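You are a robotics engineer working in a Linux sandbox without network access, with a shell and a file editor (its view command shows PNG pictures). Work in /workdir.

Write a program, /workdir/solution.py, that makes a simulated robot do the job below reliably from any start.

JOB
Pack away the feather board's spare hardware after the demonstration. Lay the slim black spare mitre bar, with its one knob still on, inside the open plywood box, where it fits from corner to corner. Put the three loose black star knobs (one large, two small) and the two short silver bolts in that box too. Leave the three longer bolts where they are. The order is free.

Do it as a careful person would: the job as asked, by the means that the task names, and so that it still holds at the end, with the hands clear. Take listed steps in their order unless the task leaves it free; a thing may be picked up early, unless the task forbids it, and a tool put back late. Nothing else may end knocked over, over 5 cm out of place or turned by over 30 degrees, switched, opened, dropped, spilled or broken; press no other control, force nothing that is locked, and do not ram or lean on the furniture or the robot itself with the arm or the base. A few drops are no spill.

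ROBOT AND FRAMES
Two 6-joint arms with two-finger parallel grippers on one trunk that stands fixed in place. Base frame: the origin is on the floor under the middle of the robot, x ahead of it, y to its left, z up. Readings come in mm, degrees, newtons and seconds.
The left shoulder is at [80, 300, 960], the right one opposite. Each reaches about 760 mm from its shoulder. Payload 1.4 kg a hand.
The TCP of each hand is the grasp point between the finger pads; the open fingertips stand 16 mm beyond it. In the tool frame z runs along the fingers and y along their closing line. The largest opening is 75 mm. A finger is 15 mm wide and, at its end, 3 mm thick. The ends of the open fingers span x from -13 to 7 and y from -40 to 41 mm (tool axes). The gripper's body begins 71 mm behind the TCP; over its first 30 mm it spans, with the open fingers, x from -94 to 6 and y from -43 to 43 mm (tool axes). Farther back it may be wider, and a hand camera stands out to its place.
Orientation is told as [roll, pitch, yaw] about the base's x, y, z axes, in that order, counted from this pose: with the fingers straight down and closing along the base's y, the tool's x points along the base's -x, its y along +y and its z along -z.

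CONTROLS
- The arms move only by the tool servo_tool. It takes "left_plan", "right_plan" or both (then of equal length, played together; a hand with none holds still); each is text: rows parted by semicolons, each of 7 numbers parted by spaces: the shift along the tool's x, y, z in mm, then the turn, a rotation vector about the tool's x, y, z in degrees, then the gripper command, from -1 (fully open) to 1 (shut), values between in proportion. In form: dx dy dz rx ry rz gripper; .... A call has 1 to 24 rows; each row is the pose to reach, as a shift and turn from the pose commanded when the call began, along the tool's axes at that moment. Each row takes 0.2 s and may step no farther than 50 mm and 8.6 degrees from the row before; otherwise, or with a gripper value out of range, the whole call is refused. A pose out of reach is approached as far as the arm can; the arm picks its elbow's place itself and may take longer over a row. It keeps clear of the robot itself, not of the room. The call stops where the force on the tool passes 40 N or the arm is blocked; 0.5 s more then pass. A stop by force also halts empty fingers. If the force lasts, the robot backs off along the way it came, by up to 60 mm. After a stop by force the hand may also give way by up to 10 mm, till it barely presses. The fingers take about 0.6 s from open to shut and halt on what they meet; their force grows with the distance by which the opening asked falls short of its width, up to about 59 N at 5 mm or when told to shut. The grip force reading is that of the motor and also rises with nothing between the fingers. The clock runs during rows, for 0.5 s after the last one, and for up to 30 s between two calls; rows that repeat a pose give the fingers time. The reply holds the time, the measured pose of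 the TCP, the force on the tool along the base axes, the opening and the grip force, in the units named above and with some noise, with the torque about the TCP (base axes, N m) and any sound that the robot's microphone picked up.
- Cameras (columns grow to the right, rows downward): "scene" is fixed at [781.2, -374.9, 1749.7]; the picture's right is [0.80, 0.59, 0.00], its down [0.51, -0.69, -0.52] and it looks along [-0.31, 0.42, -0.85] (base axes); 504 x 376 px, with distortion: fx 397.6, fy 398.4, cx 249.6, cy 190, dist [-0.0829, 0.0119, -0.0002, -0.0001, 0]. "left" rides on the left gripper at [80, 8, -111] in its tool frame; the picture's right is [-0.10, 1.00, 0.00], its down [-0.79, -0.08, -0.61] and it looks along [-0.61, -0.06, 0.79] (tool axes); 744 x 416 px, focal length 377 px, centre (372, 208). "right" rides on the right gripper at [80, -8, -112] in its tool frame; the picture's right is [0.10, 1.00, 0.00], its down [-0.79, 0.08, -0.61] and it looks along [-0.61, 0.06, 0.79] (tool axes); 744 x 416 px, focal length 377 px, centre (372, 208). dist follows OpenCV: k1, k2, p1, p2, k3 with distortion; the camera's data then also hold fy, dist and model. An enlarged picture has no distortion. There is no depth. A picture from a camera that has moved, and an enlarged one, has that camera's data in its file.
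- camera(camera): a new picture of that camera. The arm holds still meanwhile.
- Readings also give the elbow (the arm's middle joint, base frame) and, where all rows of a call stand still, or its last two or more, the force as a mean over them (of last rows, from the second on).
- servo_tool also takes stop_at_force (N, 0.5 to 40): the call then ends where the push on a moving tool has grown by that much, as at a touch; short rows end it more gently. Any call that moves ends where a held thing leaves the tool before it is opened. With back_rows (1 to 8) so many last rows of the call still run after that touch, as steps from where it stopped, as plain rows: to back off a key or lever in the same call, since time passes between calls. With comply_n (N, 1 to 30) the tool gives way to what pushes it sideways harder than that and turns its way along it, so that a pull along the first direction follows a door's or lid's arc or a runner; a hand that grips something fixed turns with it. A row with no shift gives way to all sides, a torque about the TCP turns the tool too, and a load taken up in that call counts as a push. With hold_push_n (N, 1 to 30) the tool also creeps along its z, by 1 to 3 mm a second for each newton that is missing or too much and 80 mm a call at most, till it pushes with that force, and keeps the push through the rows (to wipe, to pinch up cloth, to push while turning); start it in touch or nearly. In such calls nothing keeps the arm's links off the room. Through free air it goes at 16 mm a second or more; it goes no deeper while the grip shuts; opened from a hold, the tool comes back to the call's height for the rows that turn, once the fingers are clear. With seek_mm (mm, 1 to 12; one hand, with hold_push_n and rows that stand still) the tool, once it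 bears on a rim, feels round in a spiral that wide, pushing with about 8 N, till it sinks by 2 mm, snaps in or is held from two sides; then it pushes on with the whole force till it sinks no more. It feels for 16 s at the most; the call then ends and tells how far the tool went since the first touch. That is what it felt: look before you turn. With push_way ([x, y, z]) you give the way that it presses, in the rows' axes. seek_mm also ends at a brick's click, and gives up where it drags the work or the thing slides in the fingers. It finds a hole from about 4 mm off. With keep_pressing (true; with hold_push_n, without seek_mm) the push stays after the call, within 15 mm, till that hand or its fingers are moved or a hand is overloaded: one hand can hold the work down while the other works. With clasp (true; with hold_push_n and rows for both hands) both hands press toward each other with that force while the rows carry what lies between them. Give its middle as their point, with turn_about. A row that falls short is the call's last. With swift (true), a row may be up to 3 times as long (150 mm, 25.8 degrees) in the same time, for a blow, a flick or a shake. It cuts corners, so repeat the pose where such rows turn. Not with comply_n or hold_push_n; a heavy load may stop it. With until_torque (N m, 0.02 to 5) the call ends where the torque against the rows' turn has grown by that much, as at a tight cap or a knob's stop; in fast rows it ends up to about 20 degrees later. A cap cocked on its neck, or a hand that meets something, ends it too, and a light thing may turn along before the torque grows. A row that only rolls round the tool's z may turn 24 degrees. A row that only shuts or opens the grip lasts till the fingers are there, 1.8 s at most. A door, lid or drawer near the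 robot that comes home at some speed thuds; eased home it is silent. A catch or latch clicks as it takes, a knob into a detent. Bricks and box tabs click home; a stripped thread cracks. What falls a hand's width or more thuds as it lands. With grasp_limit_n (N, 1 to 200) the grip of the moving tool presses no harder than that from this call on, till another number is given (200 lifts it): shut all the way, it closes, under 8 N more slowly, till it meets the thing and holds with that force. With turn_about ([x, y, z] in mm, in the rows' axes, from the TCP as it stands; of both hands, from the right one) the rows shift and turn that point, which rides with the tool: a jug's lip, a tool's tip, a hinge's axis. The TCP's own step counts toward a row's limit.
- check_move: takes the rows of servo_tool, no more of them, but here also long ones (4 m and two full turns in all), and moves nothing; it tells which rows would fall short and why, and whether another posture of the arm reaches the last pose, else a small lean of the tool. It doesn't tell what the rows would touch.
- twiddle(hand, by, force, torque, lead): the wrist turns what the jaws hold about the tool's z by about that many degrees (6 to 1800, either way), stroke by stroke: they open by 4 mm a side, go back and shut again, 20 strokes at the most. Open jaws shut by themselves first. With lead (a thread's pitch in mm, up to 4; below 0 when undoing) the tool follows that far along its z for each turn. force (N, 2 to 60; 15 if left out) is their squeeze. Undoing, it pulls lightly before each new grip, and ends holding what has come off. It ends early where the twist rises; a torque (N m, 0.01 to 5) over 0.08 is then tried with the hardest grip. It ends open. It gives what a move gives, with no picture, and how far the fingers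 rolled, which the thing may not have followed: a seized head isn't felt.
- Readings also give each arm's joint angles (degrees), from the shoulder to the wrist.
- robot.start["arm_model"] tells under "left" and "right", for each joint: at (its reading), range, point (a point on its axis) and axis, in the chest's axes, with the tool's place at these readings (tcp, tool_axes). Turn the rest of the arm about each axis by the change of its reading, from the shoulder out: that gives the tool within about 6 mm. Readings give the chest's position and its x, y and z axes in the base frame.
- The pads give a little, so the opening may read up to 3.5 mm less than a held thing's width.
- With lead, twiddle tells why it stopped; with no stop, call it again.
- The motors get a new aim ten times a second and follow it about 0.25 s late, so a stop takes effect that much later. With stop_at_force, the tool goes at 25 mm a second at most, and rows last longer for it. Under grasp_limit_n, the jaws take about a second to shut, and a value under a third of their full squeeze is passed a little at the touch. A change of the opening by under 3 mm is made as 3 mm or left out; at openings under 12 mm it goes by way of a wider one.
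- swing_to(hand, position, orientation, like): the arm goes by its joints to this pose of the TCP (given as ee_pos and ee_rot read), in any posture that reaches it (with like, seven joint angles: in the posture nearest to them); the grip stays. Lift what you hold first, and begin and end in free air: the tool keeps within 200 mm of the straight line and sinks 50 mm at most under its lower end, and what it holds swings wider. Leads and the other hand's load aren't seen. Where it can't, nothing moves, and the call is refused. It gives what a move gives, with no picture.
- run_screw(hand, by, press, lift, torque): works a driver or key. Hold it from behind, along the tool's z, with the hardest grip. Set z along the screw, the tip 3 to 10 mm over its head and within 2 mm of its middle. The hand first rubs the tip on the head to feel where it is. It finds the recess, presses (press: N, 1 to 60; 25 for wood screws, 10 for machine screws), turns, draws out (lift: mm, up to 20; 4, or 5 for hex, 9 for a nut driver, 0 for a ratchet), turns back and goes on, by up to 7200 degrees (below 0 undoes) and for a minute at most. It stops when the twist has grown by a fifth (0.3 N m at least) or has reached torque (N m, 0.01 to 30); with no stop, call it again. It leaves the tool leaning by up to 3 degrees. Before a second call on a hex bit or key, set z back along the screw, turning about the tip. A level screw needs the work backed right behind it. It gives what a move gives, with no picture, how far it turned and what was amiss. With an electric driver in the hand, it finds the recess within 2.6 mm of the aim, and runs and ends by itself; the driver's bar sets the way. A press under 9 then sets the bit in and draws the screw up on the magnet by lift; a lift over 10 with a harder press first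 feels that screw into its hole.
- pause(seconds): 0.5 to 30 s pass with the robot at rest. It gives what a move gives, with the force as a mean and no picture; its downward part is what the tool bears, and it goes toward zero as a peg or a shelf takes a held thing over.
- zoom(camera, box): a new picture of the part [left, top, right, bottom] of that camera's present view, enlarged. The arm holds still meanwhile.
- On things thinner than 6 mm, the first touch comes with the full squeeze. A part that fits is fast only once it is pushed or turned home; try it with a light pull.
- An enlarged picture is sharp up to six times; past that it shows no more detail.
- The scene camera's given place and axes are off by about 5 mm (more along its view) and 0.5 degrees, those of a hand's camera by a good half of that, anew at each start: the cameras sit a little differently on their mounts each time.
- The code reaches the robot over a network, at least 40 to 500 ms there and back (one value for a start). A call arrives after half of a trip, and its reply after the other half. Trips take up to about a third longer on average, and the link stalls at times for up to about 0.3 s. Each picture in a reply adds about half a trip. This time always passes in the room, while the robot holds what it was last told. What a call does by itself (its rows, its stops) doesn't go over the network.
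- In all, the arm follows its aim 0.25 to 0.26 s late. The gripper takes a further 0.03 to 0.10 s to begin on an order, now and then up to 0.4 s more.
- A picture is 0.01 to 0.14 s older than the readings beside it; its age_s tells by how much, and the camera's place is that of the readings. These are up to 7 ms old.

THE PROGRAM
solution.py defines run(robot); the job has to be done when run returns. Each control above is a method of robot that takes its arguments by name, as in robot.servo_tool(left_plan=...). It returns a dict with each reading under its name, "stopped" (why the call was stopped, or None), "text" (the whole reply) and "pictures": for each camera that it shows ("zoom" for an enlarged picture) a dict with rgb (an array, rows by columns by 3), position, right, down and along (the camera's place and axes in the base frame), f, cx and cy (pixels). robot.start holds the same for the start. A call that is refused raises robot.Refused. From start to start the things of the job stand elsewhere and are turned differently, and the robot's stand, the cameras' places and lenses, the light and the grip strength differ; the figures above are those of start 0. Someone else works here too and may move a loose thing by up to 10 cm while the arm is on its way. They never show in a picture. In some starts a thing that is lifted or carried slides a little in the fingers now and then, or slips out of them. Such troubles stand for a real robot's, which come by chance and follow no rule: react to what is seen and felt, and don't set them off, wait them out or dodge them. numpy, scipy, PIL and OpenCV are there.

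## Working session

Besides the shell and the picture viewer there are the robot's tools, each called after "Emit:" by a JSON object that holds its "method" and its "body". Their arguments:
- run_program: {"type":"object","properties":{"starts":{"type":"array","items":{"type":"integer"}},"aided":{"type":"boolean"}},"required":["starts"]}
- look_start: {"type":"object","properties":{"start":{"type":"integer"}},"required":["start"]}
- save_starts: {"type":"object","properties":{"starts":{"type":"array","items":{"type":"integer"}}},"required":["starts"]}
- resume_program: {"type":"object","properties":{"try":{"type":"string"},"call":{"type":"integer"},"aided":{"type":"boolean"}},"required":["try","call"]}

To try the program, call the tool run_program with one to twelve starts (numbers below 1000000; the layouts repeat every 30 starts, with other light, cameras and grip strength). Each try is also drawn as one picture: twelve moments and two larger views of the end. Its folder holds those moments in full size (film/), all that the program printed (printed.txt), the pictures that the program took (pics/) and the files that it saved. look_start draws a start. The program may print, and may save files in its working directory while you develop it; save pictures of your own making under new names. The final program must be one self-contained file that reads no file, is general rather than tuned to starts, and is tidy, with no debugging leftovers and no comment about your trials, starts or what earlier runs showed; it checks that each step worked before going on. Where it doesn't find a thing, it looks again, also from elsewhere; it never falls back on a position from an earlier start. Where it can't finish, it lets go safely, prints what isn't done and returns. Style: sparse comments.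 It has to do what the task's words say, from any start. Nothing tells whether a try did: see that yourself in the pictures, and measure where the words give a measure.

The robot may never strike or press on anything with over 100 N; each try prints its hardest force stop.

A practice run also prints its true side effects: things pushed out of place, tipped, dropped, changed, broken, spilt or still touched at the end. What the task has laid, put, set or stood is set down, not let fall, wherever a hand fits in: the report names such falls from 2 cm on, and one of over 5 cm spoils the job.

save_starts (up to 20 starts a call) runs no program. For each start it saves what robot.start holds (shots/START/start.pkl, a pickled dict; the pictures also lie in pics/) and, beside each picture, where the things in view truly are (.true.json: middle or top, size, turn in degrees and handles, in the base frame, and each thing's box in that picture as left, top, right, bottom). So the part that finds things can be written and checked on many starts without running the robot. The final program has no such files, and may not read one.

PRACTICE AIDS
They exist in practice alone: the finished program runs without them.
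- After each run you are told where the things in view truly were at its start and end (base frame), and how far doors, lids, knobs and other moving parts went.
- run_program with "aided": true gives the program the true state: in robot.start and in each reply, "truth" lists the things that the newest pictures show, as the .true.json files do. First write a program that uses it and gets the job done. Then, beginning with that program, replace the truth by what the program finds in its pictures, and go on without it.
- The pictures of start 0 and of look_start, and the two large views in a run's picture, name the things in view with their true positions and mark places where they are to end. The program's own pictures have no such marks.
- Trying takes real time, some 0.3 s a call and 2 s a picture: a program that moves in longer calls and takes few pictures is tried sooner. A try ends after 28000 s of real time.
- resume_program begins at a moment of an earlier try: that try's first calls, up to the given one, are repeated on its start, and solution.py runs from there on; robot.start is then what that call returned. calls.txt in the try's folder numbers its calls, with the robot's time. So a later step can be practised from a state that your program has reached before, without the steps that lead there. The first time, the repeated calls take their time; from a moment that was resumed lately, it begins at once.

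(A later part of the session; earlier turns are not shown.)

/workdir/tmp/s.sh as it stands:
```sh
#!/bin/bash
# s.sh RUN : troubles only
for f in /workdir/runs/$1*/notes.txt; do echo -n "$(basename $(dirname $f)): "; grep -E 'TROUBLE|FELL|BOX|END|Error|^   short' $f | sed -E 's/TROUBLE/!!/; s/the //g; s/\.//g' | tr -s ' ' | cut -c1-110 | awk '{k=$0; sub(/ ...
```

Emit:
{"method": "run_program", "body": {"starts": [62,63,64,67,76,77,79,80,81,83,84,85], "aided": true}}

```text
start 62: the program ran to its end; ended at 483 s after 256 calls; force stops 0; side effects: none; picture: runs/020_start62/film.png
truly, at the start (base frame, mm): spare mitre bar middle [589.0, 177.0, 918.0], turned 144.0 degrees; plywood box top [550.0, -17.0, 875.0], turned -92.0 degrees; large star knob middle [577.0, 260.0, 905.0], turned 110.0 degrees; plywood box middle [550.0, -17.0, 901.0], turned -92.0 degrees; small four-lobed knob middle [588.0, -307.0, 883.0], turned -29.0 degrees; small four-lobed knob middle [579.0, 342.0, 903.0], turned -19.0 degrees; short hex bolt middle [462.0, 153.0, 894.0], turned 179.0 degrees; short hex bolt middle [452.0, -168.0, 874.0], turned -180.0 degrees; fence lock lever middle [277.0, 488.0, 772.0], turned to -0.0 degrees (shut 0.0, open 70.0); threaded star knob middle [518.0, 228.0, 918.0], turned 144.0 degrees; tall board far knob middle [570.0, -177.0, 1013.0], turned to 0.0 degrees (shut 0.0, open 270.0); tall board comb middle [696.0, -212.0, 939.0], slid to 0.0 (shut 0.0, open 9.0); tall board side knob middle [675.0, -154.0, 930.0], turned to 0.0 degrees (shut 0.0, open 270.0); walnut panel middle [627.0, 258.0, 880.0], turned 88.0 degrees; tall black feather board middle [697.0, -177.0, 944.0], turned -180.0 degrees; hold-down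 arm middle [672.0, -179.0, 1041.0], turned to -0.0 degrees (shut 0.0, open 60.0)
truly, at the end (base frame, mm): spare mitre bar middle [558.0, -21.0, 903.0], turned 126.0 degrees; plywood box top [550.0, -17.0, 875.0], turned -92.0 degrees; large star knob middle [585.0, 9.0, 890.0], turned 119.0 degrees; plywood box middle [550.0, -17.0, 901.0], turned -92.0 degrees; small four-lobed knob middle [526.0, -10.0, 888.0], turned -34.0 degrees; small four-lobed knob middle [536.0, -63.0, 890.0], turned -91.0 degrees; short hex bolt middle [569.0, -97.0, 879.0], turned 92.0 degrees; short hex bolt middle [573.0, -88.0, 880.0], turned 71.0 degrees; tall board far knob middle [570.0, -177.0, 1013.0], turned to 0.0 degrees (shut 0.0, open 270.0); plywood board middle [594.0, 603.0, 879.0], turned 90.0 degrees; walnut panel middle [627.0, 258.0, 880.0], turned 88.0 degrees
truly, parts that move: fence lock lever turns from 0 (shut) to 70 (open) degrees: -0 at the start, -0 to -0 on the way, -0 at the end; tall board far knob turns from 0 (shut) to 270 (open) degrees: 0 at the start, 0 to 0 on the way, 0 at the end; tall board comb slides from 0 (shut) to 9 (open) mm: 0 at the start, 0 to 0 on the way, 0 at the end; tall board side knob turns from 0 (shut) to 270 (open) degrees: 0 at the start, 0 to 0 on the way, 0 at the end; hold-down arm turns from 0 (shut) to 60 (open) degrees: -0 at the start, -0 to -0 on the way, -0 at the end; tall board near knob turns from 0 (shut) to 270 (open) degrees: 0 at the start, 0 to 0 on the way, 0 at the end; flat board far knob turns from 0 (shut) to 270 (open) degrees: 0 at the start, 0 to 0 on the way, 0 at the end; small board magnet knob turns from 0 (shut) to 180 (open) degrees: -0 at the start, -0 to -0 on the way, -0 at the end

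start 63: the program ran to its end; ended at 1539 s after 565 calls; force stops 0; side effects: none; picture: runs/020_start63/film.png
truly, at the start (base frame, mm): spare mitre bar middle [589.0, 177.0, 918.0], turned 144.0 degrees; plywood box top [510.0, -20.0, 875.0], turned 90.0 degrees; large star knob middle [577.0, 260.0, 905.0], turned 110.0 degrees; plywood box middle [510.0, -20.0, 901.0], turned 90.0 degrees; small four-lobed knob middle [480.0, -346.0, 883.0], turned -64.0 degrees; small four-lobed knob middle [557.0, 359.0, 903.0], turned 119.0 degrees; short hex bolt middle [462.0, 153.0, 894.0], turned 179.0 degrees; short hex bolt middle [452.0, -168.0, 874.0], turned -180.0 degrees; threaded star knob middle [518.0, 228.0, 918.0], turned 144.0 degrees; walnut panel middle [627.0, 258.0, 880.0], turned 88.0 degrees; tall board far knob middle [570.0, -177.0, 1013.0], turned to 0.0 degrees (shut 0.0, open 270.0); hex bolt middle [635.0, 233.0, 894.0], turned -94.0 degrees; hex bolt middle [652.0, 260.0, 894.0], turned -102.0 degrees; hex bolt middle [658.0, 280.0, 894.0], turned -116.0 degrees; tall board comb middle [696.0, -212.0, 939.0], slid to 0.0 (shut 0.0, open 9.0); tall board side knob middle [675.0, -154.0, 930.0], turned to 0.0 degrees (shut 0.0, open 270.0)
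truly, at the end (base frame, mm): spare mitre bar middle [666.0, 49.0, 909.0], turned 72.0 degrees; plywood box top [510.0, -20.0, 875.0], turned 90.0 degrees; large star knob middle [479.0, -62.0, 890.0], turned 116.0 degrees; plywood box middle [510.0, -20.0, 901.0], turned 90.0 degrees; small four-lobed knob middle [511.0, -8.0, 888.0], turned -12.0 degrees; small four-lobed knob middle [563.0, 17.0, 888.0], turned 123.0 degrees; short hex bolt middle [476.0, 39.0, 879.0], turned -96.0 degrees; short hex bolt middle [452.0, -168.0, 874.0], turned -180.0 degrees; plywood board middle [594.0, 603.0, 879.0], turned 90.0 degrees; tall board far knob middle [570.0, -177.0, 1013.0], turned to 0.0 degrees (shut 0.0, open 270.0); walnut panel middle [627.0, 258.0, 880.0], turned 88.0 degrees
truly, parts that move: tall board far knob turns from 0 (shut) to 270 (open) degrees: 0 at the start, 0 to 0 on the way, 0 at the end; tall board comb slides from 0 (shut) to 9 (open) mm: 0 at the start, 0 to 0 on the way, 0 at the end; tall board side knob turns from 0 (shut) to 270 (open) degrees: 0 at the start, 0 to 0 on the way, 0 at the end; hold-down arm turns from 0 (shut) to 60 (open) degrees: -0 at the start, -0 to -0 on the way, -0 at the end; tall board near knob turns from 0 (shut) to 270 (open) degrees: 0 at the start, 0 to 0 on the way, 0 at the end; fence lock lever turns from 0 (shut) to 70 (open) degrees: -0 at the start, -0 to -0 on the way, -0 at the end; small board magnet knob turns from 0 (shut) to 180 (open) degrees: -0 at the start, -0 to -0 on the way, -0 at the end; rip fence slides from -90 (shut) to 360 (open) mm: 0 at the start, 0 to 0 on the way, 0 at the end

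start 64: the program ran to its end; ended at 485 s after 268 calls; force stops 0; side effects: none; picture: runs/020_start64/film.png
truly, at the start (base frame, mm): spare mitre bar middle [589.0, 127.0, 918.0], turned 144.0 degrees; plywood box top [591.0, -73.0, 875.0], turned 176.0 degrees; large star knob middle [577.0, 210.0, 905.0], turned 110.0 degrees; plywood box middle [591.0, -73.0, 901.0], turned 176.0 degrees; small four-lobed knob middle [514.0, -377.0, 883.0], turned 109.0 degrees; small four-lobed knob middle [575.0, 297.0, 903.0], turned 89.0 degrees; short hex bolt middle [462.0, 103.0, 894.0], turned 179.0 degrees; threaded star knob middle [518.0, 178.0, 918.0], turned 144.0 degrees; tall board far knob middle [570.0, -227.0, 1013.0], turned to 0.0 degrees (shut 0.0, open 270.0); walnut panel middle [627.0, 208.0, 880.0], turned 88.0 degrees; hex bolt middle [635.0, 183.0, 894.0], turned -94.0 degrees; hex bolt middle [658.0, 230.0, 894.0], turned -116.0 degrees; hex bolt middle [652.0, 210.0, 894.0], turned -102.0 degrees; tall board comb middle [696.0, -262.0, 939.0], slid to 0.0 (shut 0.0, open 9.0); tall black feather board middle [697.0, -227.0, 944.0], turned -180.0 degrees; plywood board middle [594.0, 553.0, 879.0], turned 90.0 degrees
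truly, at the end (base frame, mm): spare mitre bar middle [599.0, -85.0, 903.0], turned 141.0 degrees; plywood box top [593.0, -74.0, 875.0], turned 176.0 degrees; large star knob middle [588.0, -101.0, 890.0], turned 88.0 degrees; plywood box middle [593.0, -74.0, 901.0], turned 176.0 degrees; small four-lobed knob middle [532.0, -105.0, 888.0], turned 128.0 degrees; small four-lobed knob middle [641.0, -64.0, 888.0], turned 9.0 degrees; short hex bolt middle [595.0, -44.0, 880.0], turned -130.0 degrees; short hex bolt middle [615.0, -27.0, 880.0], turned 69.0 degrees; fence lock lever middle [277.0, 438.0, 772.0], turned to -0.0 degrees (shut 0.0, open 70.0); tall board far knob middle [570.0, -227.0, 1013.0], turned to 0.0 degrees (shut 0.0, open 270.0); plywood board middle [594.0, 553.0, 879.0], turned 90.0 degrees; teal board fifth feather middle [515.0, 683.0, 880.0], turned to 0.0 degrees (shut 0.0, open 14.0); teal board fourth feather middle [539.0, 683.0, 880.0], turned to 0.0 degrees (shut 0.0, open 14.0); teal board third feather middle [563.0, 683.0, 880.0], turned to 0.0 degrees (shut 0.0, open 14.0); teal board second feather middle [587.0, 683.0, 880.0], turned to 0.0 degrees (shut 0.0, open 14.0)
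truly, parts that move: tall board far knob turns from 0 (shut) to 270 (open) degrees: 0 at the start, 0 to 0 on the way, 0 at the end; tall board comb slides from 0 (shut) to 9 (open) mm: 0 at the start, 0 to 0 on the way, 0 at the end; hold-down arm turns from 0 (shut) to 60 (open) degrees: -0 at the start, -0 to -0 on the way, -0 at the end; teal board fifth feather turns from 0 (shut) to 14 (open) degrees: 0 at the start, 0 to 0 on the way, 0 at the end; tall board near knob turns from 0 (shut) to 270 (open) degrees: 0 at the start, 0 to 0 on the way, 0 at the end; flat board far knob turns from 0 (shut) to 270 (open) degrees: 0 at the start, 0 to 0 on the way, 0 at the end; teal board fourth feather turns from 0 (shut) to 14 (open) degrees: 0 at the start, 0 to 0 on the way, 0 at the end; teal board third feather turns from 0 (shut) to 14 (open) degrees: 0 at the start, 0 to 0 on the way, 0 at the end

start 67: the program ran to its end; ended at 496 s after 293 calls; force stops 0; side effects: none; picture: runs/020_start67/film.png
truly, at the start (base frame, mm): spare mitre bar middle [639.0, 227.0, 918.0], turned 144.0 degrees; plywood box top [551.0, 34.0, 875.0], turned -171.0 degrees; large star knob middle [627.0, 310.0, 905.0], turned 110.0 degrees; plywood box middle [551.0, 34.0, 901.0], turned -171.0 degrees; small four-lobed knob middle [551.0, -180.0, 883.0], turned -28.0 degrees; small four-lobed knob middle [511.0, 394.0, 903.0], turned -140.0 degrees; short hex bolt middle [512.0, 203.0, 894.0], turned 179.0 degrees; short hex bolt middle [502.0, -118.0, 874.0], turned -180.0 degrees; threaded star knob middle [568.0, 278.0, 918.0], turned 144.0 degrees; fence lock lever middle [327.0, 538.0, 772.0], turned to -0.0 degrees (shut 0.0, open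 70.0); walnut panel middle [677.0, 308.0, 880.0], turned 88.0 degrees; hex bolt middle [685.0, 283.0, 894.0], turned -94.0 degrees; tall board far knob middle [620.0, -127.0, 1013.0], turned to 0.0 degrees (shut 0.0, open 270.0); hex bolt middle [702.0, 310.0, 894.0], turned -102.0 degrees; hex bolt middle [708.0, 330.0, 894.0], turned -116.0 degrees; tall board comb middle [746.0, -162.0, 939.0], slid to 0.0 (shut 0.0, open 9.0)
truly, at the end (base frame, mm): spare mitre bar middle [558.0, 27.0, 903.0], turned 152.0 degrees; plywood box top [551.0, 34.0, 875.0], turned -171.0 degrees; large star knob middle [559.0, 2.0, 890.0], turned 65.0 degrees; plywood box middle [551.0, 34.0, 901.0], turned -171.0 degrees; small four-lobed knob middle [557.0, 80.0, 888.0], turned -22.0 degrees; small four-lobed knob middle [498.0, -13.0, 888.0], turned -142.0 degrees; short hex bolt middle [622.0, 74.0, 880.0], turned 19.0 degrees; short hex bolt middle [641.0, 38.0, 879.0], turned -151.0 degrees; fence lock lever middle [327.0, 538.0, 772.0], turned to -0.0 degrees (shut 0.0, open 70.0)
truly, parts that move: fence lock lever turns from 0 (shut) to 70 (open) degrees: -0 at the start, -0 to -0 on the way, -0 at the end; tall board far knob turns from 0 (shut) to 270 (open) degrees: 0 at the start, 0 to 0 on the way, 0 at the end; tall board comb slides from 0 (shut) to 9 (open) mm: 0 at the start, 0 to 0 on the way, 0 at the end; tall board side knob turns from 0 (shut) to 270 (open) degrees: 0 at the start, 0 to 0 on the way, 0 at the end; hold-down arm turns from 0 (shut) to 60 (open) degrees: -0 at the start, -0 to -0 on the way, -0 at the end; small board magnet knob turns from 0 (shut) to 180 (open) degrees: -0 at the start, -0 to -0 on the way, -0 at the end; rip fence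 slides from -90 (shut) to 360 (open) mm: 0 at the start, 0 to 0 on the way, 0 at the end; small magnetic board comb slides from 0 (shut) to 8 (open) mm: -0 at the start, -0 to -0 on the way, -0 at the end

start 76: the program ran to its end; ended at 415 s after 258 calls; force stops 0; side effects: none; picture: runs/020_start76/film.png
truly, at the start (base frame, mm): spare mitre bar middle [539.0, 177.0, 918.0], turned 144.0 degrees; plywood box top [547.0, -30.0, 875.0], turned 3.0 degrees; large star knob middle [527.0, 260.0, 905.0], turned 110.0 degrees; plywood box middle [547.0, -30.0, 901.0], turned 3.0 degrees; small four-lobed knob middle [501.0, -272.0, 883.0], turned 38.0 degrees; small four-lobed knob middle [418.0, 334.0, 903.0], turned -90.0 degrees; short hex bolt middle [412.0, 153.0, 894.0], turned 179.0 degrees; short hex bolt middle [402.0, -168.0, 874.0], turned -180.0 degrees; threaded star knob middle [468.0, 228.0, 918.0], turned 144.0 degrees; fence lock lever middle [227.0, 488.0, 772.0], turned to -0.0 degrees (shut 0.0, open 70.0); walnut panel middle [577.0, 258.0, 880.0], turned 88.0 degrees; tall board far knob middle [520.0, -177.0, 1013.0], turned to 0.0 degrees (shut 0.0, open 270.0); hex bolt middle [585.0, 233.0, 894.0], turned -94.0 degrees; hex bolt middle [602.0, 260.0, 894.0], turned -102.0 degrees; hex bolt middle [608.0, 280.0, 894.0], turned -116.0 degrees; tall board comb middle [646.0, -212.0, 939.0], slid to 0.0 (shut 0.0, open 9.0)
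truly, at the end (base frame, mm): spare mitre bar middle [547.0, -32.0, 903.0], turned 146.0 degrees; plywood box top [547.0, -30.0, 875.0], turned 3.0 degrees; large star knob middle [543.0, -65.0, 890.0], turned 49.0 degrees; plywood box middle [547.0, -30.0, 901.0], turned 3.0 degrees; small four-lobed knob middle [613.0, -23.0, 888.0], turned -30.0 degrees; small four-lobed knob middle [494.0, -71.0, 888.0], turned -138.0 degrees; short hex bolt middle [553.0, 1.0, 880.0], turned -139.0 degrees; short hex bolt middle [575.0, 24.0, 880.0], turned 58.0 degrees; fence lock lever middle [227.0, 488.0, 772.0], turned to -0.0 degrees (shut 0.0, open 70.0); tall board far knob middle [520.0, -177.0, 1013.0], turned to 0.0 degrees (shut 0.0, open 270.0); plywood board middle [544.0, 603.0, 879.0], turned 90.0 degrees; walnut panel middle [577.0, 258.0, 880.0], turned 88.0 degrees; hex bolt middle [585.0, 233.0, 894.0], turned -94.0 degrees; hex bolt middle [608.0, 280.0, 894.0], turned -116.0 degrees; hex bolt middle [602.0, 260.0, 894.0], turned -102.0 degrees; teal board fifth feather middle [465.0, 733.0, 880.0], turned to 0.0 degrees (shut 0.0, open 14.0)
truly, parts that move: fence lock lever turns from 0 (shut) to 70 (open) degrees: -0 at the start, -0 to -0 on the way, -0 at the end; tall board far knob turns from 0 (shut) to 270 (open) degrees: 0 at the start, 0 to 0 on the way, 0 at the end; tall board comb slides from 0 (shut) to 9 (open) mm: 0 at the start, 0 to 0 on the way, 0 at the end; hold-down arm turns from 0 (shut) to 60 (open) degrees: -0 at the start, -0 to -0 on the way, -0 at the end; teal board fifth feather turns from 0 (shut) to 14 (open) degrees: 0 at the start, 0 to 0 on the way, 0 at the end; teal board fourth feather turns from 0 (shut) to 14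 (open) degrees: 0 at the start, 0 to 0 on the way, 0 at the end; small board magnet knob turns from 0 (shut) to 180 (open) degrees: -0 at the start, -0 to -0 on the way, -0 at the end; tall board side knob turns from 0 (shut) to 270 (open) degrees: 0 at the start, 0 to 0 on the way, 0 at the end

start 77: the program ran to its end; ended at 578 s after 361 calls; force stops 0; side effects: walnut is still touched; picture: runs/020_start77/film.png
truly, at the start (base frame, mm): spare mitre bar middle [589.0, 127.0, 918.0], turned 144.0 degrees; plywood box top [510.0, -70.0, 875.0], turned 90.0 degrees; large star knob middle [577.0, 210.0, 905.0], turned 110.0 degrees; plywood box middle [510.0, -70.0, 901.0], turned 90.0 degrees; small four-lobed knob middle [593.0, -373.0, 883.0], turned -50.0 degrees; small four-lobed knob middle [500.0, 268.0, 903.0], turned -111.0 degrees; short hex bolt middle [462.0, 103.0, 894.0], turned 179.0 degrees; short hex bolt middle [452.0, -218.0, 874.0], turned -180.0 degrees; fence lock lever middle [277.0, 438.0, 772.0], turned to -0.0 degrees (shut 0.0, open 70.0); tall board far knob middle [570.0, -227.0, 1013.0], turned to 0.0 degrees (shut 0.0, open 270.0); threaded star knob middle [518.0, 178.0, 918.0], turned 144.0 degrees; tall board comb middle [696.0, -262.0, 939.0], slid to 0.0 (shut 0.0, open 9.0); tall black feather board middle [697.0, -227.0, 944.0], turned -180.0 degrees; hold-down arm middle [672.0, -229.0, 1041.0], turned to -0.0 degrees (shut 0.0, open 60.0); walnut panel middle [627.0, 208.0, 880.0], turned 88.0 degrees; hex bolt middle [635.0, 183.0, 894.0], turned -94.0 degrees
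truly, at the end (base frame, mm): spare mitre bar middle [580.0, 114.0, 913.0], turned 130.0 degrees; plywood box top [510.0, -70.0, 875.0], turned 90.0 degrees; large star knob middle [608.0, 203.0, 905.0], turned 122.0 degrees; plywood box middle [510.0, -70.0, 901.0], turned 90.0 degrees; small four-lobed knob middle [593.0, -373.0, 883.0], turned -50.0 degrees; small four-lobed knob middle [499.0, 264.0, 905.0], turned -111.0 degrees; short hex bolt middle [462.0, 103.0, 894.0], turned 179.0 degrees; short hex bolt middle [452.0, -218.0, 874.0], turned -180.0 degrees; threaded star knob middle [524.0, 181.0, 913.0], turned 130.0 degrees; walnut panel middle [627.0, 208.0, 880.0], turned 88.0 degrees; hex bolt middle [635.0, 183.0, 894.0], turned -93.0 degrees; hex bolt middle [652.0, 210.0, 894.0], turned -102.0 degrees; hex bolt middle [658.0, 230.0, 894.0], turned -116.0 degrees; rip fence middle [695.0, 438.0, 896.0], slid to 0.0 (shut -90.0, open 360.0); small magnetic board comb middle [834.0, 73.0, 921.0], slid to -0.0 (shut 0.0, open 8.0); small board magnet knob middle [792.0, 2.0, 915.0], turned to -0.0 degrees (shut 0.0, open 180.0)
truly, parts that move: fence lock lever turns from 0 (shut) to 70 (open) degrees: -0 at the start, -0 to -0 on the way, -0 at the end; tall board far knob turns from 0 (shut) to 270 (open) degrees: 0 at the start, 0 to 0 on the way, 0 at the end; tall board comb slides from 0 (shut) to 9 (open) mm: 0 at the start, 0 to 0 on the way, 0 at the end; hold-down arm turns from 0 (shut) to 60 (open) degrees: -0 at the start, -0 to -0 on the way, -0 at the end; teal board fifth feather turns from 0 (shut) to 14 (open) degrees: 0 at the start, 0 to 0 on the way, 0 at the end; tall board near knob turns from 0 (shut) to 270 (open) degrees: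 0 at the start, 0 to 0 on the way, 0 at the end; teal board fourth feather turns from 0 (shut) to 14 (open) degrees: 0 at the start, 0 to 0 on the way, 0 at the end; teal board third feather turns from 0 (shut) to 14 (open) degrees: 0 at the start, 0 to 0 on the way, 0 at the end

start 79: the program ran to its end; ended at 475 s after 286 calls; force stops 0; side effects: none; picture: runs/020_start79/film.png
truly, at the start (base frame, mm): spare mitre bar middle [589.0, 227.0, 918.0], turned 144.0 degrees; plywood box top [536.0, 1.0, 875.0], turned 0.0 degrees; large star knob middle [577.0, 310.0, 905.0], turned 110.0 degrees; plywood box middle [536.0, 1.0, 901.0], turned 0.0 degrees; small four-lobed knob middle [508.0, -282.0, 883.0], turned 45.0 degrees; small four-lobed knob middle [493.0, 402.0, 903.0], turned 29.0 degrees; short hex bolt middle [462.0, 203.0, 894.0], turned 179.0 degrees; short hex bolt middle [452.0, -118.0, 874.0], turned -180.0 degrees; threaded star knob middle [518.0, 278.0, 918.0], turned 144.0 degrees; tall board far knob middle [570.0, -127.0, 1013.0], turned to 0.0 degrees (shut 0.0, open 270.0); walnut panel middle [627.0, 308.0, 880.0], turned 88.0 degrees; hex bolt middle [635.0, 283.0, 894.0], turned -94.0 degrees; tall board comb middle [696.0, -162.0, 939.0], slid to 0.0 (shut 0.0, open 9.0); tall board side knob middle [675.0, -104.0, 930.0], turned to 0.0 degrees (shut 0.0, open 270.0); hex bolt middle [652.0, 310.0, 894.0], turned -102.0 degrees; tall black feather board middle [697.0, -127.0, 944.0], turned -180.0 degrees
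truly, at the end (base frame, mm): spare mitre bar middle [541.0, -4.0, 903.0], turned 144.0 degrees; plywood box top [536.0, 1.0, 875.0], turned 0.0 degrees; large star knob middle [525.0, -46.0, 890.0], turned 47.0 degrees; plywood box middle [536.0, 1.0, 901.0], turned 0.0 degrees; small four-lobed knob middle [547.0, 41.0, 888.0], turned 65.0 degrees; small four-lobed knob middle [481.0, -24.0, 888.0], turned 44.0 degrees; short hex bolt middle [611.0, 4.0, 880.0], turned -162.0 degrees; short hex bolt middle [583.0, -3.0, 884.0], turned 174.0 degrees; walnut panel middle [627.0, 308.0, 880.0], turned 88.0 degrees; hex bolt middle [635.0, 283.0, 894.0], turned -94.0 degrees; plywood board middle [594.0, 653.0, 879.0], turned 90.0 degrees; hex bolt middle [652.0, 310.0, 894.0], turned -102.0 degrees; hex bolt middle [658.0, 330.0, 894.0], turned -116.0 degrees; tall board far knob middle [570.0, -127.0, 1013.0], turned to 0.0 degrees (shut 0.0, open 270.0)
truly, parts that move: tall board far knob turns from 0 (shut) to 270 (open) degrees: 0 at the start, 0 to 0 on the way, 0 at the end; tall board comb slides from 0 (shut) to 9 (open) mm: 0 at the start, 0 to 0 on the way, 0 at the end; tall board side knob turns from 0 (shut) to 270 (open) degrees: 0 at the start, 0 to 0 on the way, 0 at the end; hold-down arm turns from 0 (shut) to 60 (open) degrees: -0 at the start, -0 to -0 on the way, -0 at the end; tall board near knob turns from 0 (shut) to 270 (open) degrees: 0 at the start, 0 to 0 on the way, 0 at the end; fence lock lever turns from 0 (shut) to 70 (open) degrees: -0 at the start, -0 to -0 on the way, -0 at the end; flat board far knob turns from 0 (shut) to 270 (open) degrees: 0 at the start, 0 to 0 on the way, 0 at the end; small board magnet knob turns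 from 0 (shut) to 180 (open) degrees: -0 at the start, -0 to -0 on the way, -0 at the end

start 80: the program ran to its end; ended at 421 s after 260 calls; force stops 0; side effects: none; picture: runs/020_start80/film.png
truly, at the start (base frame, mm): spare mitre bar middle [589.0, 177.0, 918.0], turned 144.0 degrees; plywood box top [484.0, -28.0, 875.0], turned 89.0 degrees; large star knob middle [577.0, 260.0, 905.0], turned 110.0 degrees; plywood box middle [484.0, -28.0, 901.0], turned 89.0 degrees; small four-lobed knob middle [484.0, -288.0, 883.0], turned -13.0 degrees; small four-lobed knob middle [530.0, 348.0, 903.0], turned 163.0 degrees; short hex bolt middle [462.0, 153.0, 894.0], turned 179.0 degrees; short hex bolt middle [452.0, -168.0, 874.0], turned -180.0 degrees; fence lock lever middle [277.0, 488.0, 772.0], turned to -0.0 degrees (shut 0.0, open 70.0); threaded star knob middle [518.0, 228.0, 918.0], turned 144.0 degrees; tall board far knob middle [570.0, -177.0, 1013.0], turned to 0.0 degrees (shut 0.0, open 270.0); tall board comb middle [696.0, -212.0, 939.0], slid to 0.0 (shut 0.0, open 9.0); tall board side knob middle [675.0, -154.0, 930.0], turned to 0.0 degrees (shut 0.0, open 270.0); walnut panel middle [627.0, 258.0, 880.0], turned 88.0 degrees; tall black feather board middle [697.0, -177.0, 944.0], turned -180.0 degrees; hex bolt middle [635.0, 233.0, 894.0], turned -94.0 degrees
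truly, at the end (base frame, mm): spare mitre bar middle [497.0, -38.0, 903.0], turned 126.0 degrees; plywood box top [486.0, -31.0, 875.0], turned 89.0 degrees; large star knob middle [532.0, 1.0, 890.0], turned 116.0 degrees; plywood box middle [486.0, -31.0, 901.0], turned 89.0 degrees; small four-lobed knob middle [477.0, -80.0, 888.0], turned 40.0 degrees; small four-lobed knob middle [450.0, -38.0, 888.0], turned 134.0 degrees; short hex bolt middle [550.0, -51.0, 880.0], turned -166.0 degrees; short hex bolt middle [495.0, 56.0, 880.0], turned 129.0 degrees; fence lock lever middle [277.0, 488.0, 772.0], turned to -0.0 degrees (shut 0.0, open 70.0); tall board far knob middle [570.0, -177.0, 1013.0], turned to 0.0 degrees (shut 0.0, open 270.0); plywood board middle [594.0, 603.0, 879.0], turned 90.0 degrees; teal board fifth feather middle [515.0, 733.0, 880.0], turned to 0.0 degrees (shut 0.0, open 14.0); walnut panel middle [627.0, 258.0, 880.0], turned 88.0 degrees; hex bolt middle [635.0, 233.0, 894.0], turned -94.0 degrees; hex bolt middle [658.0, 280.0, 894.0], turned -116.0 degrees; hex bolt middle [652.0, 260.0, 894.0], turned -102.0 degrees
truly, parts that move: fence lock lever turns from 0 (shut) to 70 (open) degrees: -0 at the start, -0 to -0 on the way, -0 at the end; tall board far knob turns from 0 (shut) to 270 (open) degrees: 0 at the start, 0 to 0 on the way, 0 at the end; tall board comb slides from 0 (shut) to 9 (open) mm: 0 at the start, 0 to 0 on the way, 0 at the end; tall board side knob turns from 0 (shut) to 270 (open) degrees: 0 at the start, 0 to 0 on the way, 0 at the end; hold-down arm turns from 0 (shut) to 60 (open) degrees: -0 at the start, -0 to -0 on the way, -0 at the end; teal board fifth feather turns from 0 (shut) to 14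 (open) degrees: 0 at the start, 0 to 0 on the way, 0 at the end; small board magnet knob turns from 0 (shut) to 180 (open) degrees: -0 at the start, -0 to -0 on the way, -0 at the end; rip fence slides from -90 (shut) to 360 (open) mm: 0 at the start, 0 to 0 on the way, 0 at the end

start 81: the program ran to its end; ended at 382 s after 267 calls; force stops 0; side effects: none; picture: runs/020_start81/film.png
truly, at the start (base frame, mm): spare mitre bar middle [589.0, 177.0, 918.0], turned 144.0 degrees; plywood box top [510.0, -20.0, 875.0], turned 90.0 degrees; large star knob middle [577.0, 260.0, 905.0], turned 110.0 degrees; plywood box middle [510.0, -20.0, 901.0], turned 90.0 degrees; small four-lobed knob middle [579.0, -343.0, 883.0], turned 16.0 degrees; small four-lobed knob middle [501.0, 309.0, 903.0], turned -13.0 degrees; short hex bolt middle [462.0, 153.0, 894.0], turned 179.0 degrees; short hex bolt middle [452.0, -168.0, 874.0], turned -180.0 degrees; fence lock lever middle [277.0, 488.0, 772.0], turned to -0.0 degrees (shut 0.0, open 70.0); threaded star knob middle [518.0, 228.0, 918.0], turned 144.0 degrees; tall board far knob middle [570.0, -177.0, 1013.0], turned to 0.0 degrees (shut 0.0, open 270.0); tall board comb middle [696.0, -212.0, 939.0], slid to 0.0 (shut 0.0, open 9.0); walnut panel middle [627.0, 258.0, 880.0], turned 88.0 degrees; tall black feather board middle [697.0, -177.0, 944.0], turned -180.0 degrees; hold-down arm middle [672.0, -179.0, 1041.0], turned to -0.0 degrees (shut 0.0, open 60.0); hex bolt middle [635.0, 233.0, 894.0], turned -94.0 degrees
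truly, at the end (base frame, mm): spare mitre bar middle [514.0, -25.0, 903.0], turned 127.0 degrees; plywood box top [510.0, -20.0, 875.0], turned 90.0 degrees; large star knob middle [558.0, 1.0, 890.0], turned 125.0 degrees; plywood box middle [510.0, -20.0, 901.0], turned 90.0 degrees; small four-lobed knob middle [463.0, -28.0, 888.0], turned 38.0 degrees; small four-lobed knob middle [501.0, -72.0, 888.0], turned -56.0 degrees; short hex bolt middle [525.0, 41.0, 879.0], turned -102.0 degrees; short hex bolt middle [528.0, 58.0, 880.0], turned 117.0 degrees; fence lock lever middle [277.0, 488.0, 772.0], turned to -0.0 degrees (shut 0.0, open 70.0); tall board far knob middle [570.0, -177.0, 1013.0], turned to 0.0 degrees (shut 0.0, open 270.0); plywood board middle [594.0, 603.0, 879.0], turned 90.0 degrees; teal board fifth feather middle [515.0, 733.0, 880.0], turned to 0.0 degrees (shut 0.0, open 14.0); walnut panel middle [627.0, 258.0, 880.0], turned 88.0 degrees; teal board fourth feather middle [539.0, 733.0, 880.0], turned to 0.0 degrees (shut 0.0, open 14.0)
truly, parts that move: fence lock lever turns from 0 (shut) to 70 (open) degrees: -0 at the start, -0 to -0 on the way, -0 at the end; tall board far knob turns from 0 (shut) to 270 (open) degrees: 0 at the start, 0 to 0 on the way, 0 at the end; tall board comb slides from 0 (shut) to 9 (open) mm: 0 at the start, 0 to 0 on the way, 0 at the end; hold-down arm turns from 0 (shut) to 60 (open) degrees: -0 at the start, -0 to -0 on the way, -0 at the end; tall board near knob turns from 0 (shut) to 270 (open) degrees: 0 at the start, 0 to 0 on the way, 0 at the end; teal board fifth feather turns from 0 (shut) to 14 (open) degrees: 0 at the start, 0 to 0 on the way, 0 at the end; teal board fourth feather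 turns from 0 (shut) to 14 (open) degrees: 0 at the start, 0 to 0 on the way, 0 at the end; tall board side knob turns from 0 (shut) to 270 (open) degrees: 0 at the start, 0 to 0 on the way, 0 at the end

start 83: the program ran to its end; ended at 439 s after 260 calls; force stops 0; side effects: none; picture: runs/020_start83/film.png
truly, at the start (base frame, mm): spare mitre bar middle [589.0, 177.0, 918.0], turned 144.0 degrees; plywood box top [510.0, -20.0, 875.0], turned 90.0 degrees; large star knob middle [577.0, 260.0, 905.0], turned 110.0 degrees; plywood box middle [510.0, -20.0, 901.0], turned 90.0 degrees; small four-lobed knob middle [572.0, -339.0, 883.0], turned -78.0 degrees; small four-lobed knob middle [487.0, 346.0, 903.0], turned 71.0 degrees; short hex bolt middle [462.0, 153.0, 894.0], turned 179.0 degrees; short hex bolt middle [452.0, -168.0, 874.0], turned -180.0 degrees; fence lock lever middle [277.0, 488.0, 772.0], turned to -0.0 degrees (shut 0.0, open 70.0); threaded star knob middle [518.0, 228.0, 918.0], turned 144.0 degrees; tall board far knob middle [570.0, -177.0, 1013.0], turned to 0.0 degrees (shut 0.0, open 270.0); tall board comb middle [696.0, -212.0, 939.0], slid to 0.0 (shut 0.0, open 9.0); walnut panel middle [627.0, 258.0, 880.0], turned 88.0 degrees; tall black feather board middle [697.0, -177.0, 944.0], turned -180.0 degrees; hold-down arm middle [672.0, -179.0, 1041.0], turned to -0.0 degrees (shut 0.0, open 60.0); hex bolt middle [635.0, 233.0, 894.0], turned -94.0 degrees
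truly, at the end (base frame, mm): spare mitre bar middle [518.0, -22.0, 903.0], turned 127.0 degrees; plywood box top [510.0, -20.0, 875.0], turned 90.0 degrees; large star knob middle [548.0, -25.0, 890.0], turned 112.0 degrees; plywood box middle [510.0, -20.0, 901.0], turned 90.0 degrees; small four-lobed knob middle [468.0, -23.0, 888.0], turned -45.0 degrees; small four-lobed knob middle [493.0, -64.0, 888.0], turned 30.0 degrees; short hex bolt middle [530.0, 23.0, 880.0], turned -150.0 degrees; short hex bolt middle [561.0, 33.0, 880.0], turned 2.0 degrees; fence lock lever middle [277.0, 488.0, 772.0], turned to -0.0 degrees (shut 0.0, open 70.0); tall board far knob middle [570.0, -177.0, 1013.0], turned to 0.0 degrees (shut 0.0, open 270.0); plywood board middle [594.0, 603.0, 879.0], turned 90.0 degrees; teal board fifth feather middle [515.0, 733.0, 880.0], turned to 0.0 degrees (shut 0.0, open 14.0); walnut panel middle [627.0, 258.0, 880.0], turned 88.0 degrees; teal board fourth feather middle [539.0, 733.0, 880.0], turned to 0.0 degrees (shut 0.0, open 14.0)
truly, parts that move: fence lock lever turns from 0 (shut) to 70 (open) degrees: -0 at the start, -0 to -0 on the way, -0 at the end; tall board far knob turns from 0 (shut) to 270 (open) degrees: 0 at the start, 0 to 0 on the way, 0 at the end; tall board comb slides from 0 (shut) to 9 (open) mm: 0 at the start, 0 to 0 on the way, 0 at the end; hold-down arm turns from 0 (shut) to 60 (open) degrees: -0 at the start, -0 to -0 on the way, -0 at the end; tall board near knob turns from 0 (shut) to 270 (open) degrees: 0 at the start, 0 to 0 on the way, 0 at the end; teal board fifth feather turns from 0 (shut) to 14 (open) degrees: 0 at the start, 0 to 0 on the way, 0 at the end; teal board fourth feather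 turns from 0 (shut) to 14 (open) degrees: 0 at the start, 0 to 0 on the way, 0 at the end; tall board side knob turns from 0 (shut) to 270 (open) degrees: 0 at the start, 0 to 0 on the way, 0 at the end

start 84: the program ran to its end; ended at 424 s after 259 calls; force stops 0; side effects: none; picture: runs/020_start84/film.png
truly, at the start (base frame, mm): spare mitre bar middle [589.0, 177.0, 918.0], turned 144.0 degrees; plywood box top [510.0, -20.0, 875.0], turned 90.0 degrees; large star knob middle [577.0, 260.0, 905.0], turned 110.0 degrees; plywood box middle [510.0, -20.0, 901.0], turned 90.0 degrees; small four-lobed knob middle [506.0, -249.0, 883.0], turned 19.0 degrees; small four-lobed knob middle [460.0, 348.0, 903.0], turned -98.0 degrees; short hex bolt middle [462.0, 153.0, 894.0], turned 179.0 degrees; short hex bolt middle [452.0, -168.0, 874.0], turned -180.0 degrees; fence lock lever middle [277.0, 488.0, 772.0], turned to -0.0 degrees (shut 0.0, open 70.0); threaded star knob middle [518.0, 228.0, 918.0], turned 144.0 degrees; tall board far knob middle [570.0, -177.0, 1013.0], turned to 0.0 degrees (shut 0.0, open 270.0); tall board comb middle [696.0, -212.0, 939.0], slid to 0.0 (shut 0.0, open 9.0); walnut panel middle [627.0, 258.0, 880.0], turned 88.0 degrees; tall black feather board middle [697.0, -177.0, 944.0], turned -180.0 degrees; hold-down arm middle [672.0, -179.0, 1041.0], turned to -0.0 degrees (shut 0.0, open 60.0); hex bolt middle [635.0, 233.0, 894.0], turned -94.0 degrees
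truly, at the end (base frame, mm): spare mitre bar middle [517.0, -19.0, 903.0], turned 126.0 degrees; plywood box top [510.0, -20.0, 875.0], turned 90.0 degrees; large star knob middle [554.0, 8.0, 890.0], turned 127.0 degrees; plywood box middle [510.0, -20.0, 901.0], turned 90.0 degrees; small four-lobed knob middle [474.0, -14.0, 888.0], turned -43.0 degrees; small four-lobed knob middle [496.0, -70.0, 888.0], turned -150.0 degrees; short hex bolt middle [524.0, 39.0, 880.0], turned -103.0 degrees; short hex bolt middle [538.0, -90.0, 880.0], turned 68.0 degrees; fence lock lever middle [277.0, 488.0, 772.0], turned to -0.0 degrees (shut 0.0, open 70.0); tall board far knob middle [570.0, -177.0, 1013.0], turned to 0.0 degrees (shut 0.0, open 270.0); plywood board middle [594.0, 603.0, 879.0], turned 90.0 degrees; teal board fifth feather middle [515.0, 733.0, 880.0], turned to 0.0 degrees (shut 0.0, open 14.0); teal board fourth feather middle [539.0, 733.0, 880.0], turned to 0.0 degrees (shut 0.0, open 14.0); walnut panel middle [627.0, 258.0, 880.0], turned 88.0 degrees
truly, parts that move: fence lock lever turns from 0 (shut) to 70 (open) degrees: -0 at the start, -0 to -0 on the way, -0 at the end; tall board far knob turns from 0 (shut) to 270 (open) degrees: 0 at the start, 0 to 0 on the way, 0 at the end; tall board comb slides from 0 (shut) to 9 (open) mm: 0 at the start, 0 to 0 on the way, 0 at the end; hold-down arm turns from 0 (shut) to 60 (open) degrees: -0 at the start, -0 to -0 on the way, -0 at the end; tall board near knob turns from 0 (shut) to 270 (open) degrees: 0 at the start, 0 to 0 on the way, 0 at the end; teal board fifth feather turns from 0 (shut) to 14 (open) degrees: 0 at the start, 0 to 0 on the way, 0 at the end; teal board fourth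 feather turns from 0 (shut) to 14 (open) degrees: 0 at the start, 0 to 0 on the way, 0 at the end; tall board side knob turns from 0 (shut) to 270 (open) degrees: 0 at the start, 0 to 0 on the way, 0 at the end

start 85: the program ran to its end; ended at 432 s after 249 calls; force stops 0; side effects: none; picture: runs/020_start85/film.png
truly, at the start (base frame, mm): spare mitre bar middle [589.0, 177.0, 918.0], turned 144.0 degrees; plywood box top [518.0, -9.0, 875.0], turned 6.0 degrees; large star knob middle [577.0, 260.0, 905.0], turned 110.0 degrees; plywood box middle [518.0, -9.0, 901.0], turned 6.0 degrees; small four-lobed knob middle [484.0, -302.0, 883.0], turned -110.0 degrees; small four-lobed knob middle [570.0, 355.0, 903.0], turned -66.0 degrees; short hex bolt middle [462.0, 153.0, 894.0], turned 179.0 degrees; short hex bolt middle [452.0, -168.0, 874.0], turned -180.0 degrees; fence lock lever middle [277.0, 488.0, 772.0], turned to -0.0 degrees (shut 0.0, open 70.0); threaded star knob middle [518.0, 228.0, 918.0], turned 144.0 degrees; tall board far knob middle [570.0, -177.0, 1013.0], turned to 0.0 degrees (shut 0.0, open 270.0); tall board comb middle [696.0, -212.0, 939.0], slid to 0.0 (shut 0.0, open 9.0); tall board side knob middle [675.0, -154.0, 930.0], turned to 0.0 degrees (shut 0.0, open 270.0); walnut panel middle [627.0, 258.0, 880.0], turned 88.0 degrees; tall black feather board middle [697.0, -177.0, 944.0], turned -180.0 degrees; hex bolt middle [635.0, 233.0, 894.0], turned -94.0 degrees
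truly, at the end (base frame, mm): spare mitre bar middle [521.0, -15.0, 903.0], turned 150.0 degrees; plywood box top [518.0, -9.0, 875.0], turned 6.0 degrees; large star knob middle [501.0, -51.0, 890.0], turned 43.0 degrees; plywood box middle [518.0, -9.0, 901.0], turned 6.0 degrees; small four-lobed knob middle [530.0, 23.0, 888.0], turned -110.0 degrees; small four-lobed knob middle [582.0, -1.0, 888.0], turned -139.0 degrees; short hex bolt middle [450.0, -43.0, 880.0], turned 95.0 degrees; short hex bolt middle [455.0, -18.0, 880.0], turned -132.0 degrees; fence lock lever middle [277.0, 488.0, 772.0], turned to -0.0 degrees (shut 0.0, open 70.0); plywood board middle [594.0, 603.0, 879.0], turned 90.0 degrees; tall board far knob middle [570.0, -177.0, 1013.0], turned to 0.0 degrees (shut 0.0, open 270.0); walnut panel middle [627.0, 258.0, 880.0], turned 88.0 degrees
truly, parts that move: fence lock lever turns from 0 (shut) to 70 (open) degrees: -0 at the start, -0 to -0 on the way, -0 at the end; tall board far knob turns from 0 (shut) to 270 (open) degrees: 0 at the start, 0 to 0 on the way, 0 at the end; tall board comb slides from 0 (shut) to 9 (open) mm: 0 at the start, 0 to 0 on the way, 0 at the end; tall board side knob turns from 0 (shut) to 270 (open) degrees: 0 at the start, 0 to 0 on the way, 0 at the end; hold-down arm turns from 0 (shut) to 60 (open) degrees: -0 at the start, -0 to -0 on the way, -0 at the end; tall board near knob turns from 0 (shut) to 270 (open) degrees: 0 at the start, 0 to 0 on the way, 0 at the end; small board magnet knob turns from 0 (shut) to 180 (open) degrees: -0 at the start, -0 to -0 on the way, -0 at the end; rip fence slides from -90 (shut) to 360 (open) mm: 0 at the start, 0 to 0 on the way, 0 at the end
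```

```bash
cd /workdir; bash tmp/s.sh 020 | cut -c1-900; for s in 63 77; do echo == $s; sed -n '/grasp bar/,$p' runs/020_start$s/notes.txt | head -34 | grep -v step | tr -s ' ' | cut -c1-150; done; grep -h held runs/020*/notes.txt runs/018*/notes.txt | tr -d '[]' | awk '{if ($5>3.5||$5<-3.5||$9>4||$9<-4) print}'
```

```text
020_start62: [256] END []; 
020_start63: [43] !! stopped in row 12 (left hand): held thing left tool; commanded pose is now measured one; [93] !! no bar is to be seen; + + + + + [458] !! fingers missed short bolt; [469] !! left arm does not get to its place; [484] !! fingers do not get down beside short bolt; + + [536] !! fingers missed short bolt; + [565] END ['bar', 'short bolt']; 
020_start64: [268] END []; 
020_start67: [239] !! short bolt is not where it was seen; [293] END []; 
020_start76: [258] END []; 
020_start77: [59] !! no bar is to be seen; [65] !! left hand cannot get at bar; + + + + + [94] !! small knob has moved; + [135] !! fingers meet something at small knob; [152] !! small knob has moved; + + + [211] !! large knob has moved; [222] !! small knob is not where it was seen; + + + + + [282] !! short bolt has moved; [294] !! fingers do not get down beside short bolt; + + + + 
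020_start79: [108] !! fingers missed small knob; [286] END []; 
020_start80: [260] END []; 
020_start81: [267] END []; 
020_start83: [260] END []; 
020_start84: [259] END []; 
020_start85: [249] END []; 
== 63
[23] grasp bar [586. 175. 890.] yaw 144 err [-3. -2.1] true yaw 144 tilt 0 z [890.0, 946.0] cost 5 [-36. 29. 2.] 38.44 [21.1]
[26] bar fit 0.78 138
[26] aim [-1.4 -2.9 0. ] -0.31 [585. 172. 890.] yaw 144 err [-4.4 -5. ] true yaw 144 tilt 0 z [890.0, 946.0]
[37] touched [ 3.1 0.8 3.4 0. -1.1 0. ]
[39] gripped 17.6 [ 2.7 2.7 1.4 0.1 -0.9 0.2]
[42] held 0.66 54 [-1.5 -1.9 4.2 0.3 4.1 -0.3]
[42] placing bar cost 24 [-53. 30. 5.] [ -0.6 -6. -48.9] [23.9]
[43] short t: 93.7
left_ee_pos: [520.1, 46.0, 975.6]
left_ee_rot: [5.9, -26.0, -53.1]
left_contact_force: [2.7, -2.9, 2.7]
left_moment: [0.05, 0.05, 0.03]
left_opening: 0.0
left_grasp_force: 43.2
left_joint angl
[43] TROUBLE stopped in row 12 (left hand): the held thing left the tool; the commanded pose is now the measured one
[54] cal right [ 346.2 -125.6 1096.9] 0.89 255 [-3.1 0.7 -2.3 -1.7 -2.4 1.7]
[57] cal right [ 414. -150.4 1028.1] 0.88 246 [-0.8 0.3 0.3 0.1 -0.4 0.1]
[60] cal right [ 351.3 -62.1 1061.3] 0.9 256 [ 2.6 -0.1 -1.5 -0.4 0.1 0. ]
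[93] TROUBLE no bar is to be seen
[132] TROUBLE no bar is to be seen
[171] TROUBLE no bar is to be seen
[210] TROUBLE no bar is to be seen
[249] TROUBLE no bar is to be seen
[288] TROUBLE no bar is to be seen
[291] found [(1.32, 'large knob', array([576., 256., 890.]))]
== 77
[65] grasp bar [621. 102. 890.] yaw -36 cost 5033 [144. 37. -0.] 39.67 [-30.]
[65] TROUBLE the left hand cannot get at the bar
[68] bar fit 0.66 125
[69] grasp bar [621. 102. 890.] yaw -35 cost 5032 [145. 37. 1.] 36.4 [-30.]
[69] TROUBLE the left hand cannot get at the bar
[72] bar fit 0.68 136
[73] grasp bar [621. 102. 890.] yaw -36 cost 5032 [144. 37. 1.] 44.28 [-30.]
[73] TROUBLE the left hand cannot get at the bar
[76] bar fit 0.68 128
[77] grasp bar [621. 102. 890.] yaw -35 cost 5031 [145. 37. 1.] 35.93 [-30.]
[77] TROUBLE the left hand cannot get at the bar
[80] bar fit 0.63 121
[81] grasp bar [621. 102. 890.] yaw -35 cost 5031 [145. 37. 0.] 45.0 [-30.]
[81] TROUBLE the left hand cannot get at the bar
[84] bar fit 0.68 132
[85] grasp bar [621. 102. 890.] yaw -35 cost 5032 [145. 37. 0.] 37.08 [-30.]
[85] TROUBLE the left hand cannot get at the bar
[88] found []
[90] found [(1.31, 'small knob', array([509., 277., 870.]))]
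[91] grasp small knob [509. 277. 870.] yaw 34 err [8.9 9. ] true yaw -111 tilt 0 z [890.0, 917.0] cost 29 [-91. -6. 9.] 64.09 [25.1]
[94] aim [-18.7 -7.7 4.4]
[94] TROUBLE the small knob has moved
[103] notice 1.5 small knob [ 587.6 -369.2 870. ]
[103] notice 1.06 large knob [562.8 238.6 870. ]
[105] found []
[107] found [(1.37, 'small knob', array([494., 270., 870.]))]
[108] grasp small knob [494. 270. 870.] yaw 4 err [-5.5 5.7] true yaw -111 tilt 51 z [873.0, 938.0] cost 32 [-78. 3. 18.] 69.0 [40.7]
[111] aim [-6.4 -8.8 3.2]
[111] TROUBLE the small knob has moved
[120] notice 1.5 small knob [ 587.6 -369.2 870. ]
[120] notice 1.07 large knob [562.8 238.6 870. ]
[122] found []
[124] found [(1.38, 'small knob', array([495., 271., 870.]))]
[125] grasp small knob [495. 271. 870.] yaw 8 err [-3.7 6.6] true yaw -111 tilt 51 z [873.0, 938.0] cost 35 [-77. -9. 21.] 68.75 [37.]
45 held 0.7 55  4.6 -1.1  0.8  0.3 -3.4 -0. 
42 held 0.66 54 -1.5 -1.9  4.2  0.3  4.1 -0.3
43 TROUBLE stopped in row 12 (left hand): the held thing left the tool; the commanded pose is now the measured one
48 held 0.59 56 10.5 -1.4  0.3 -0.6  0.2  0.1
```

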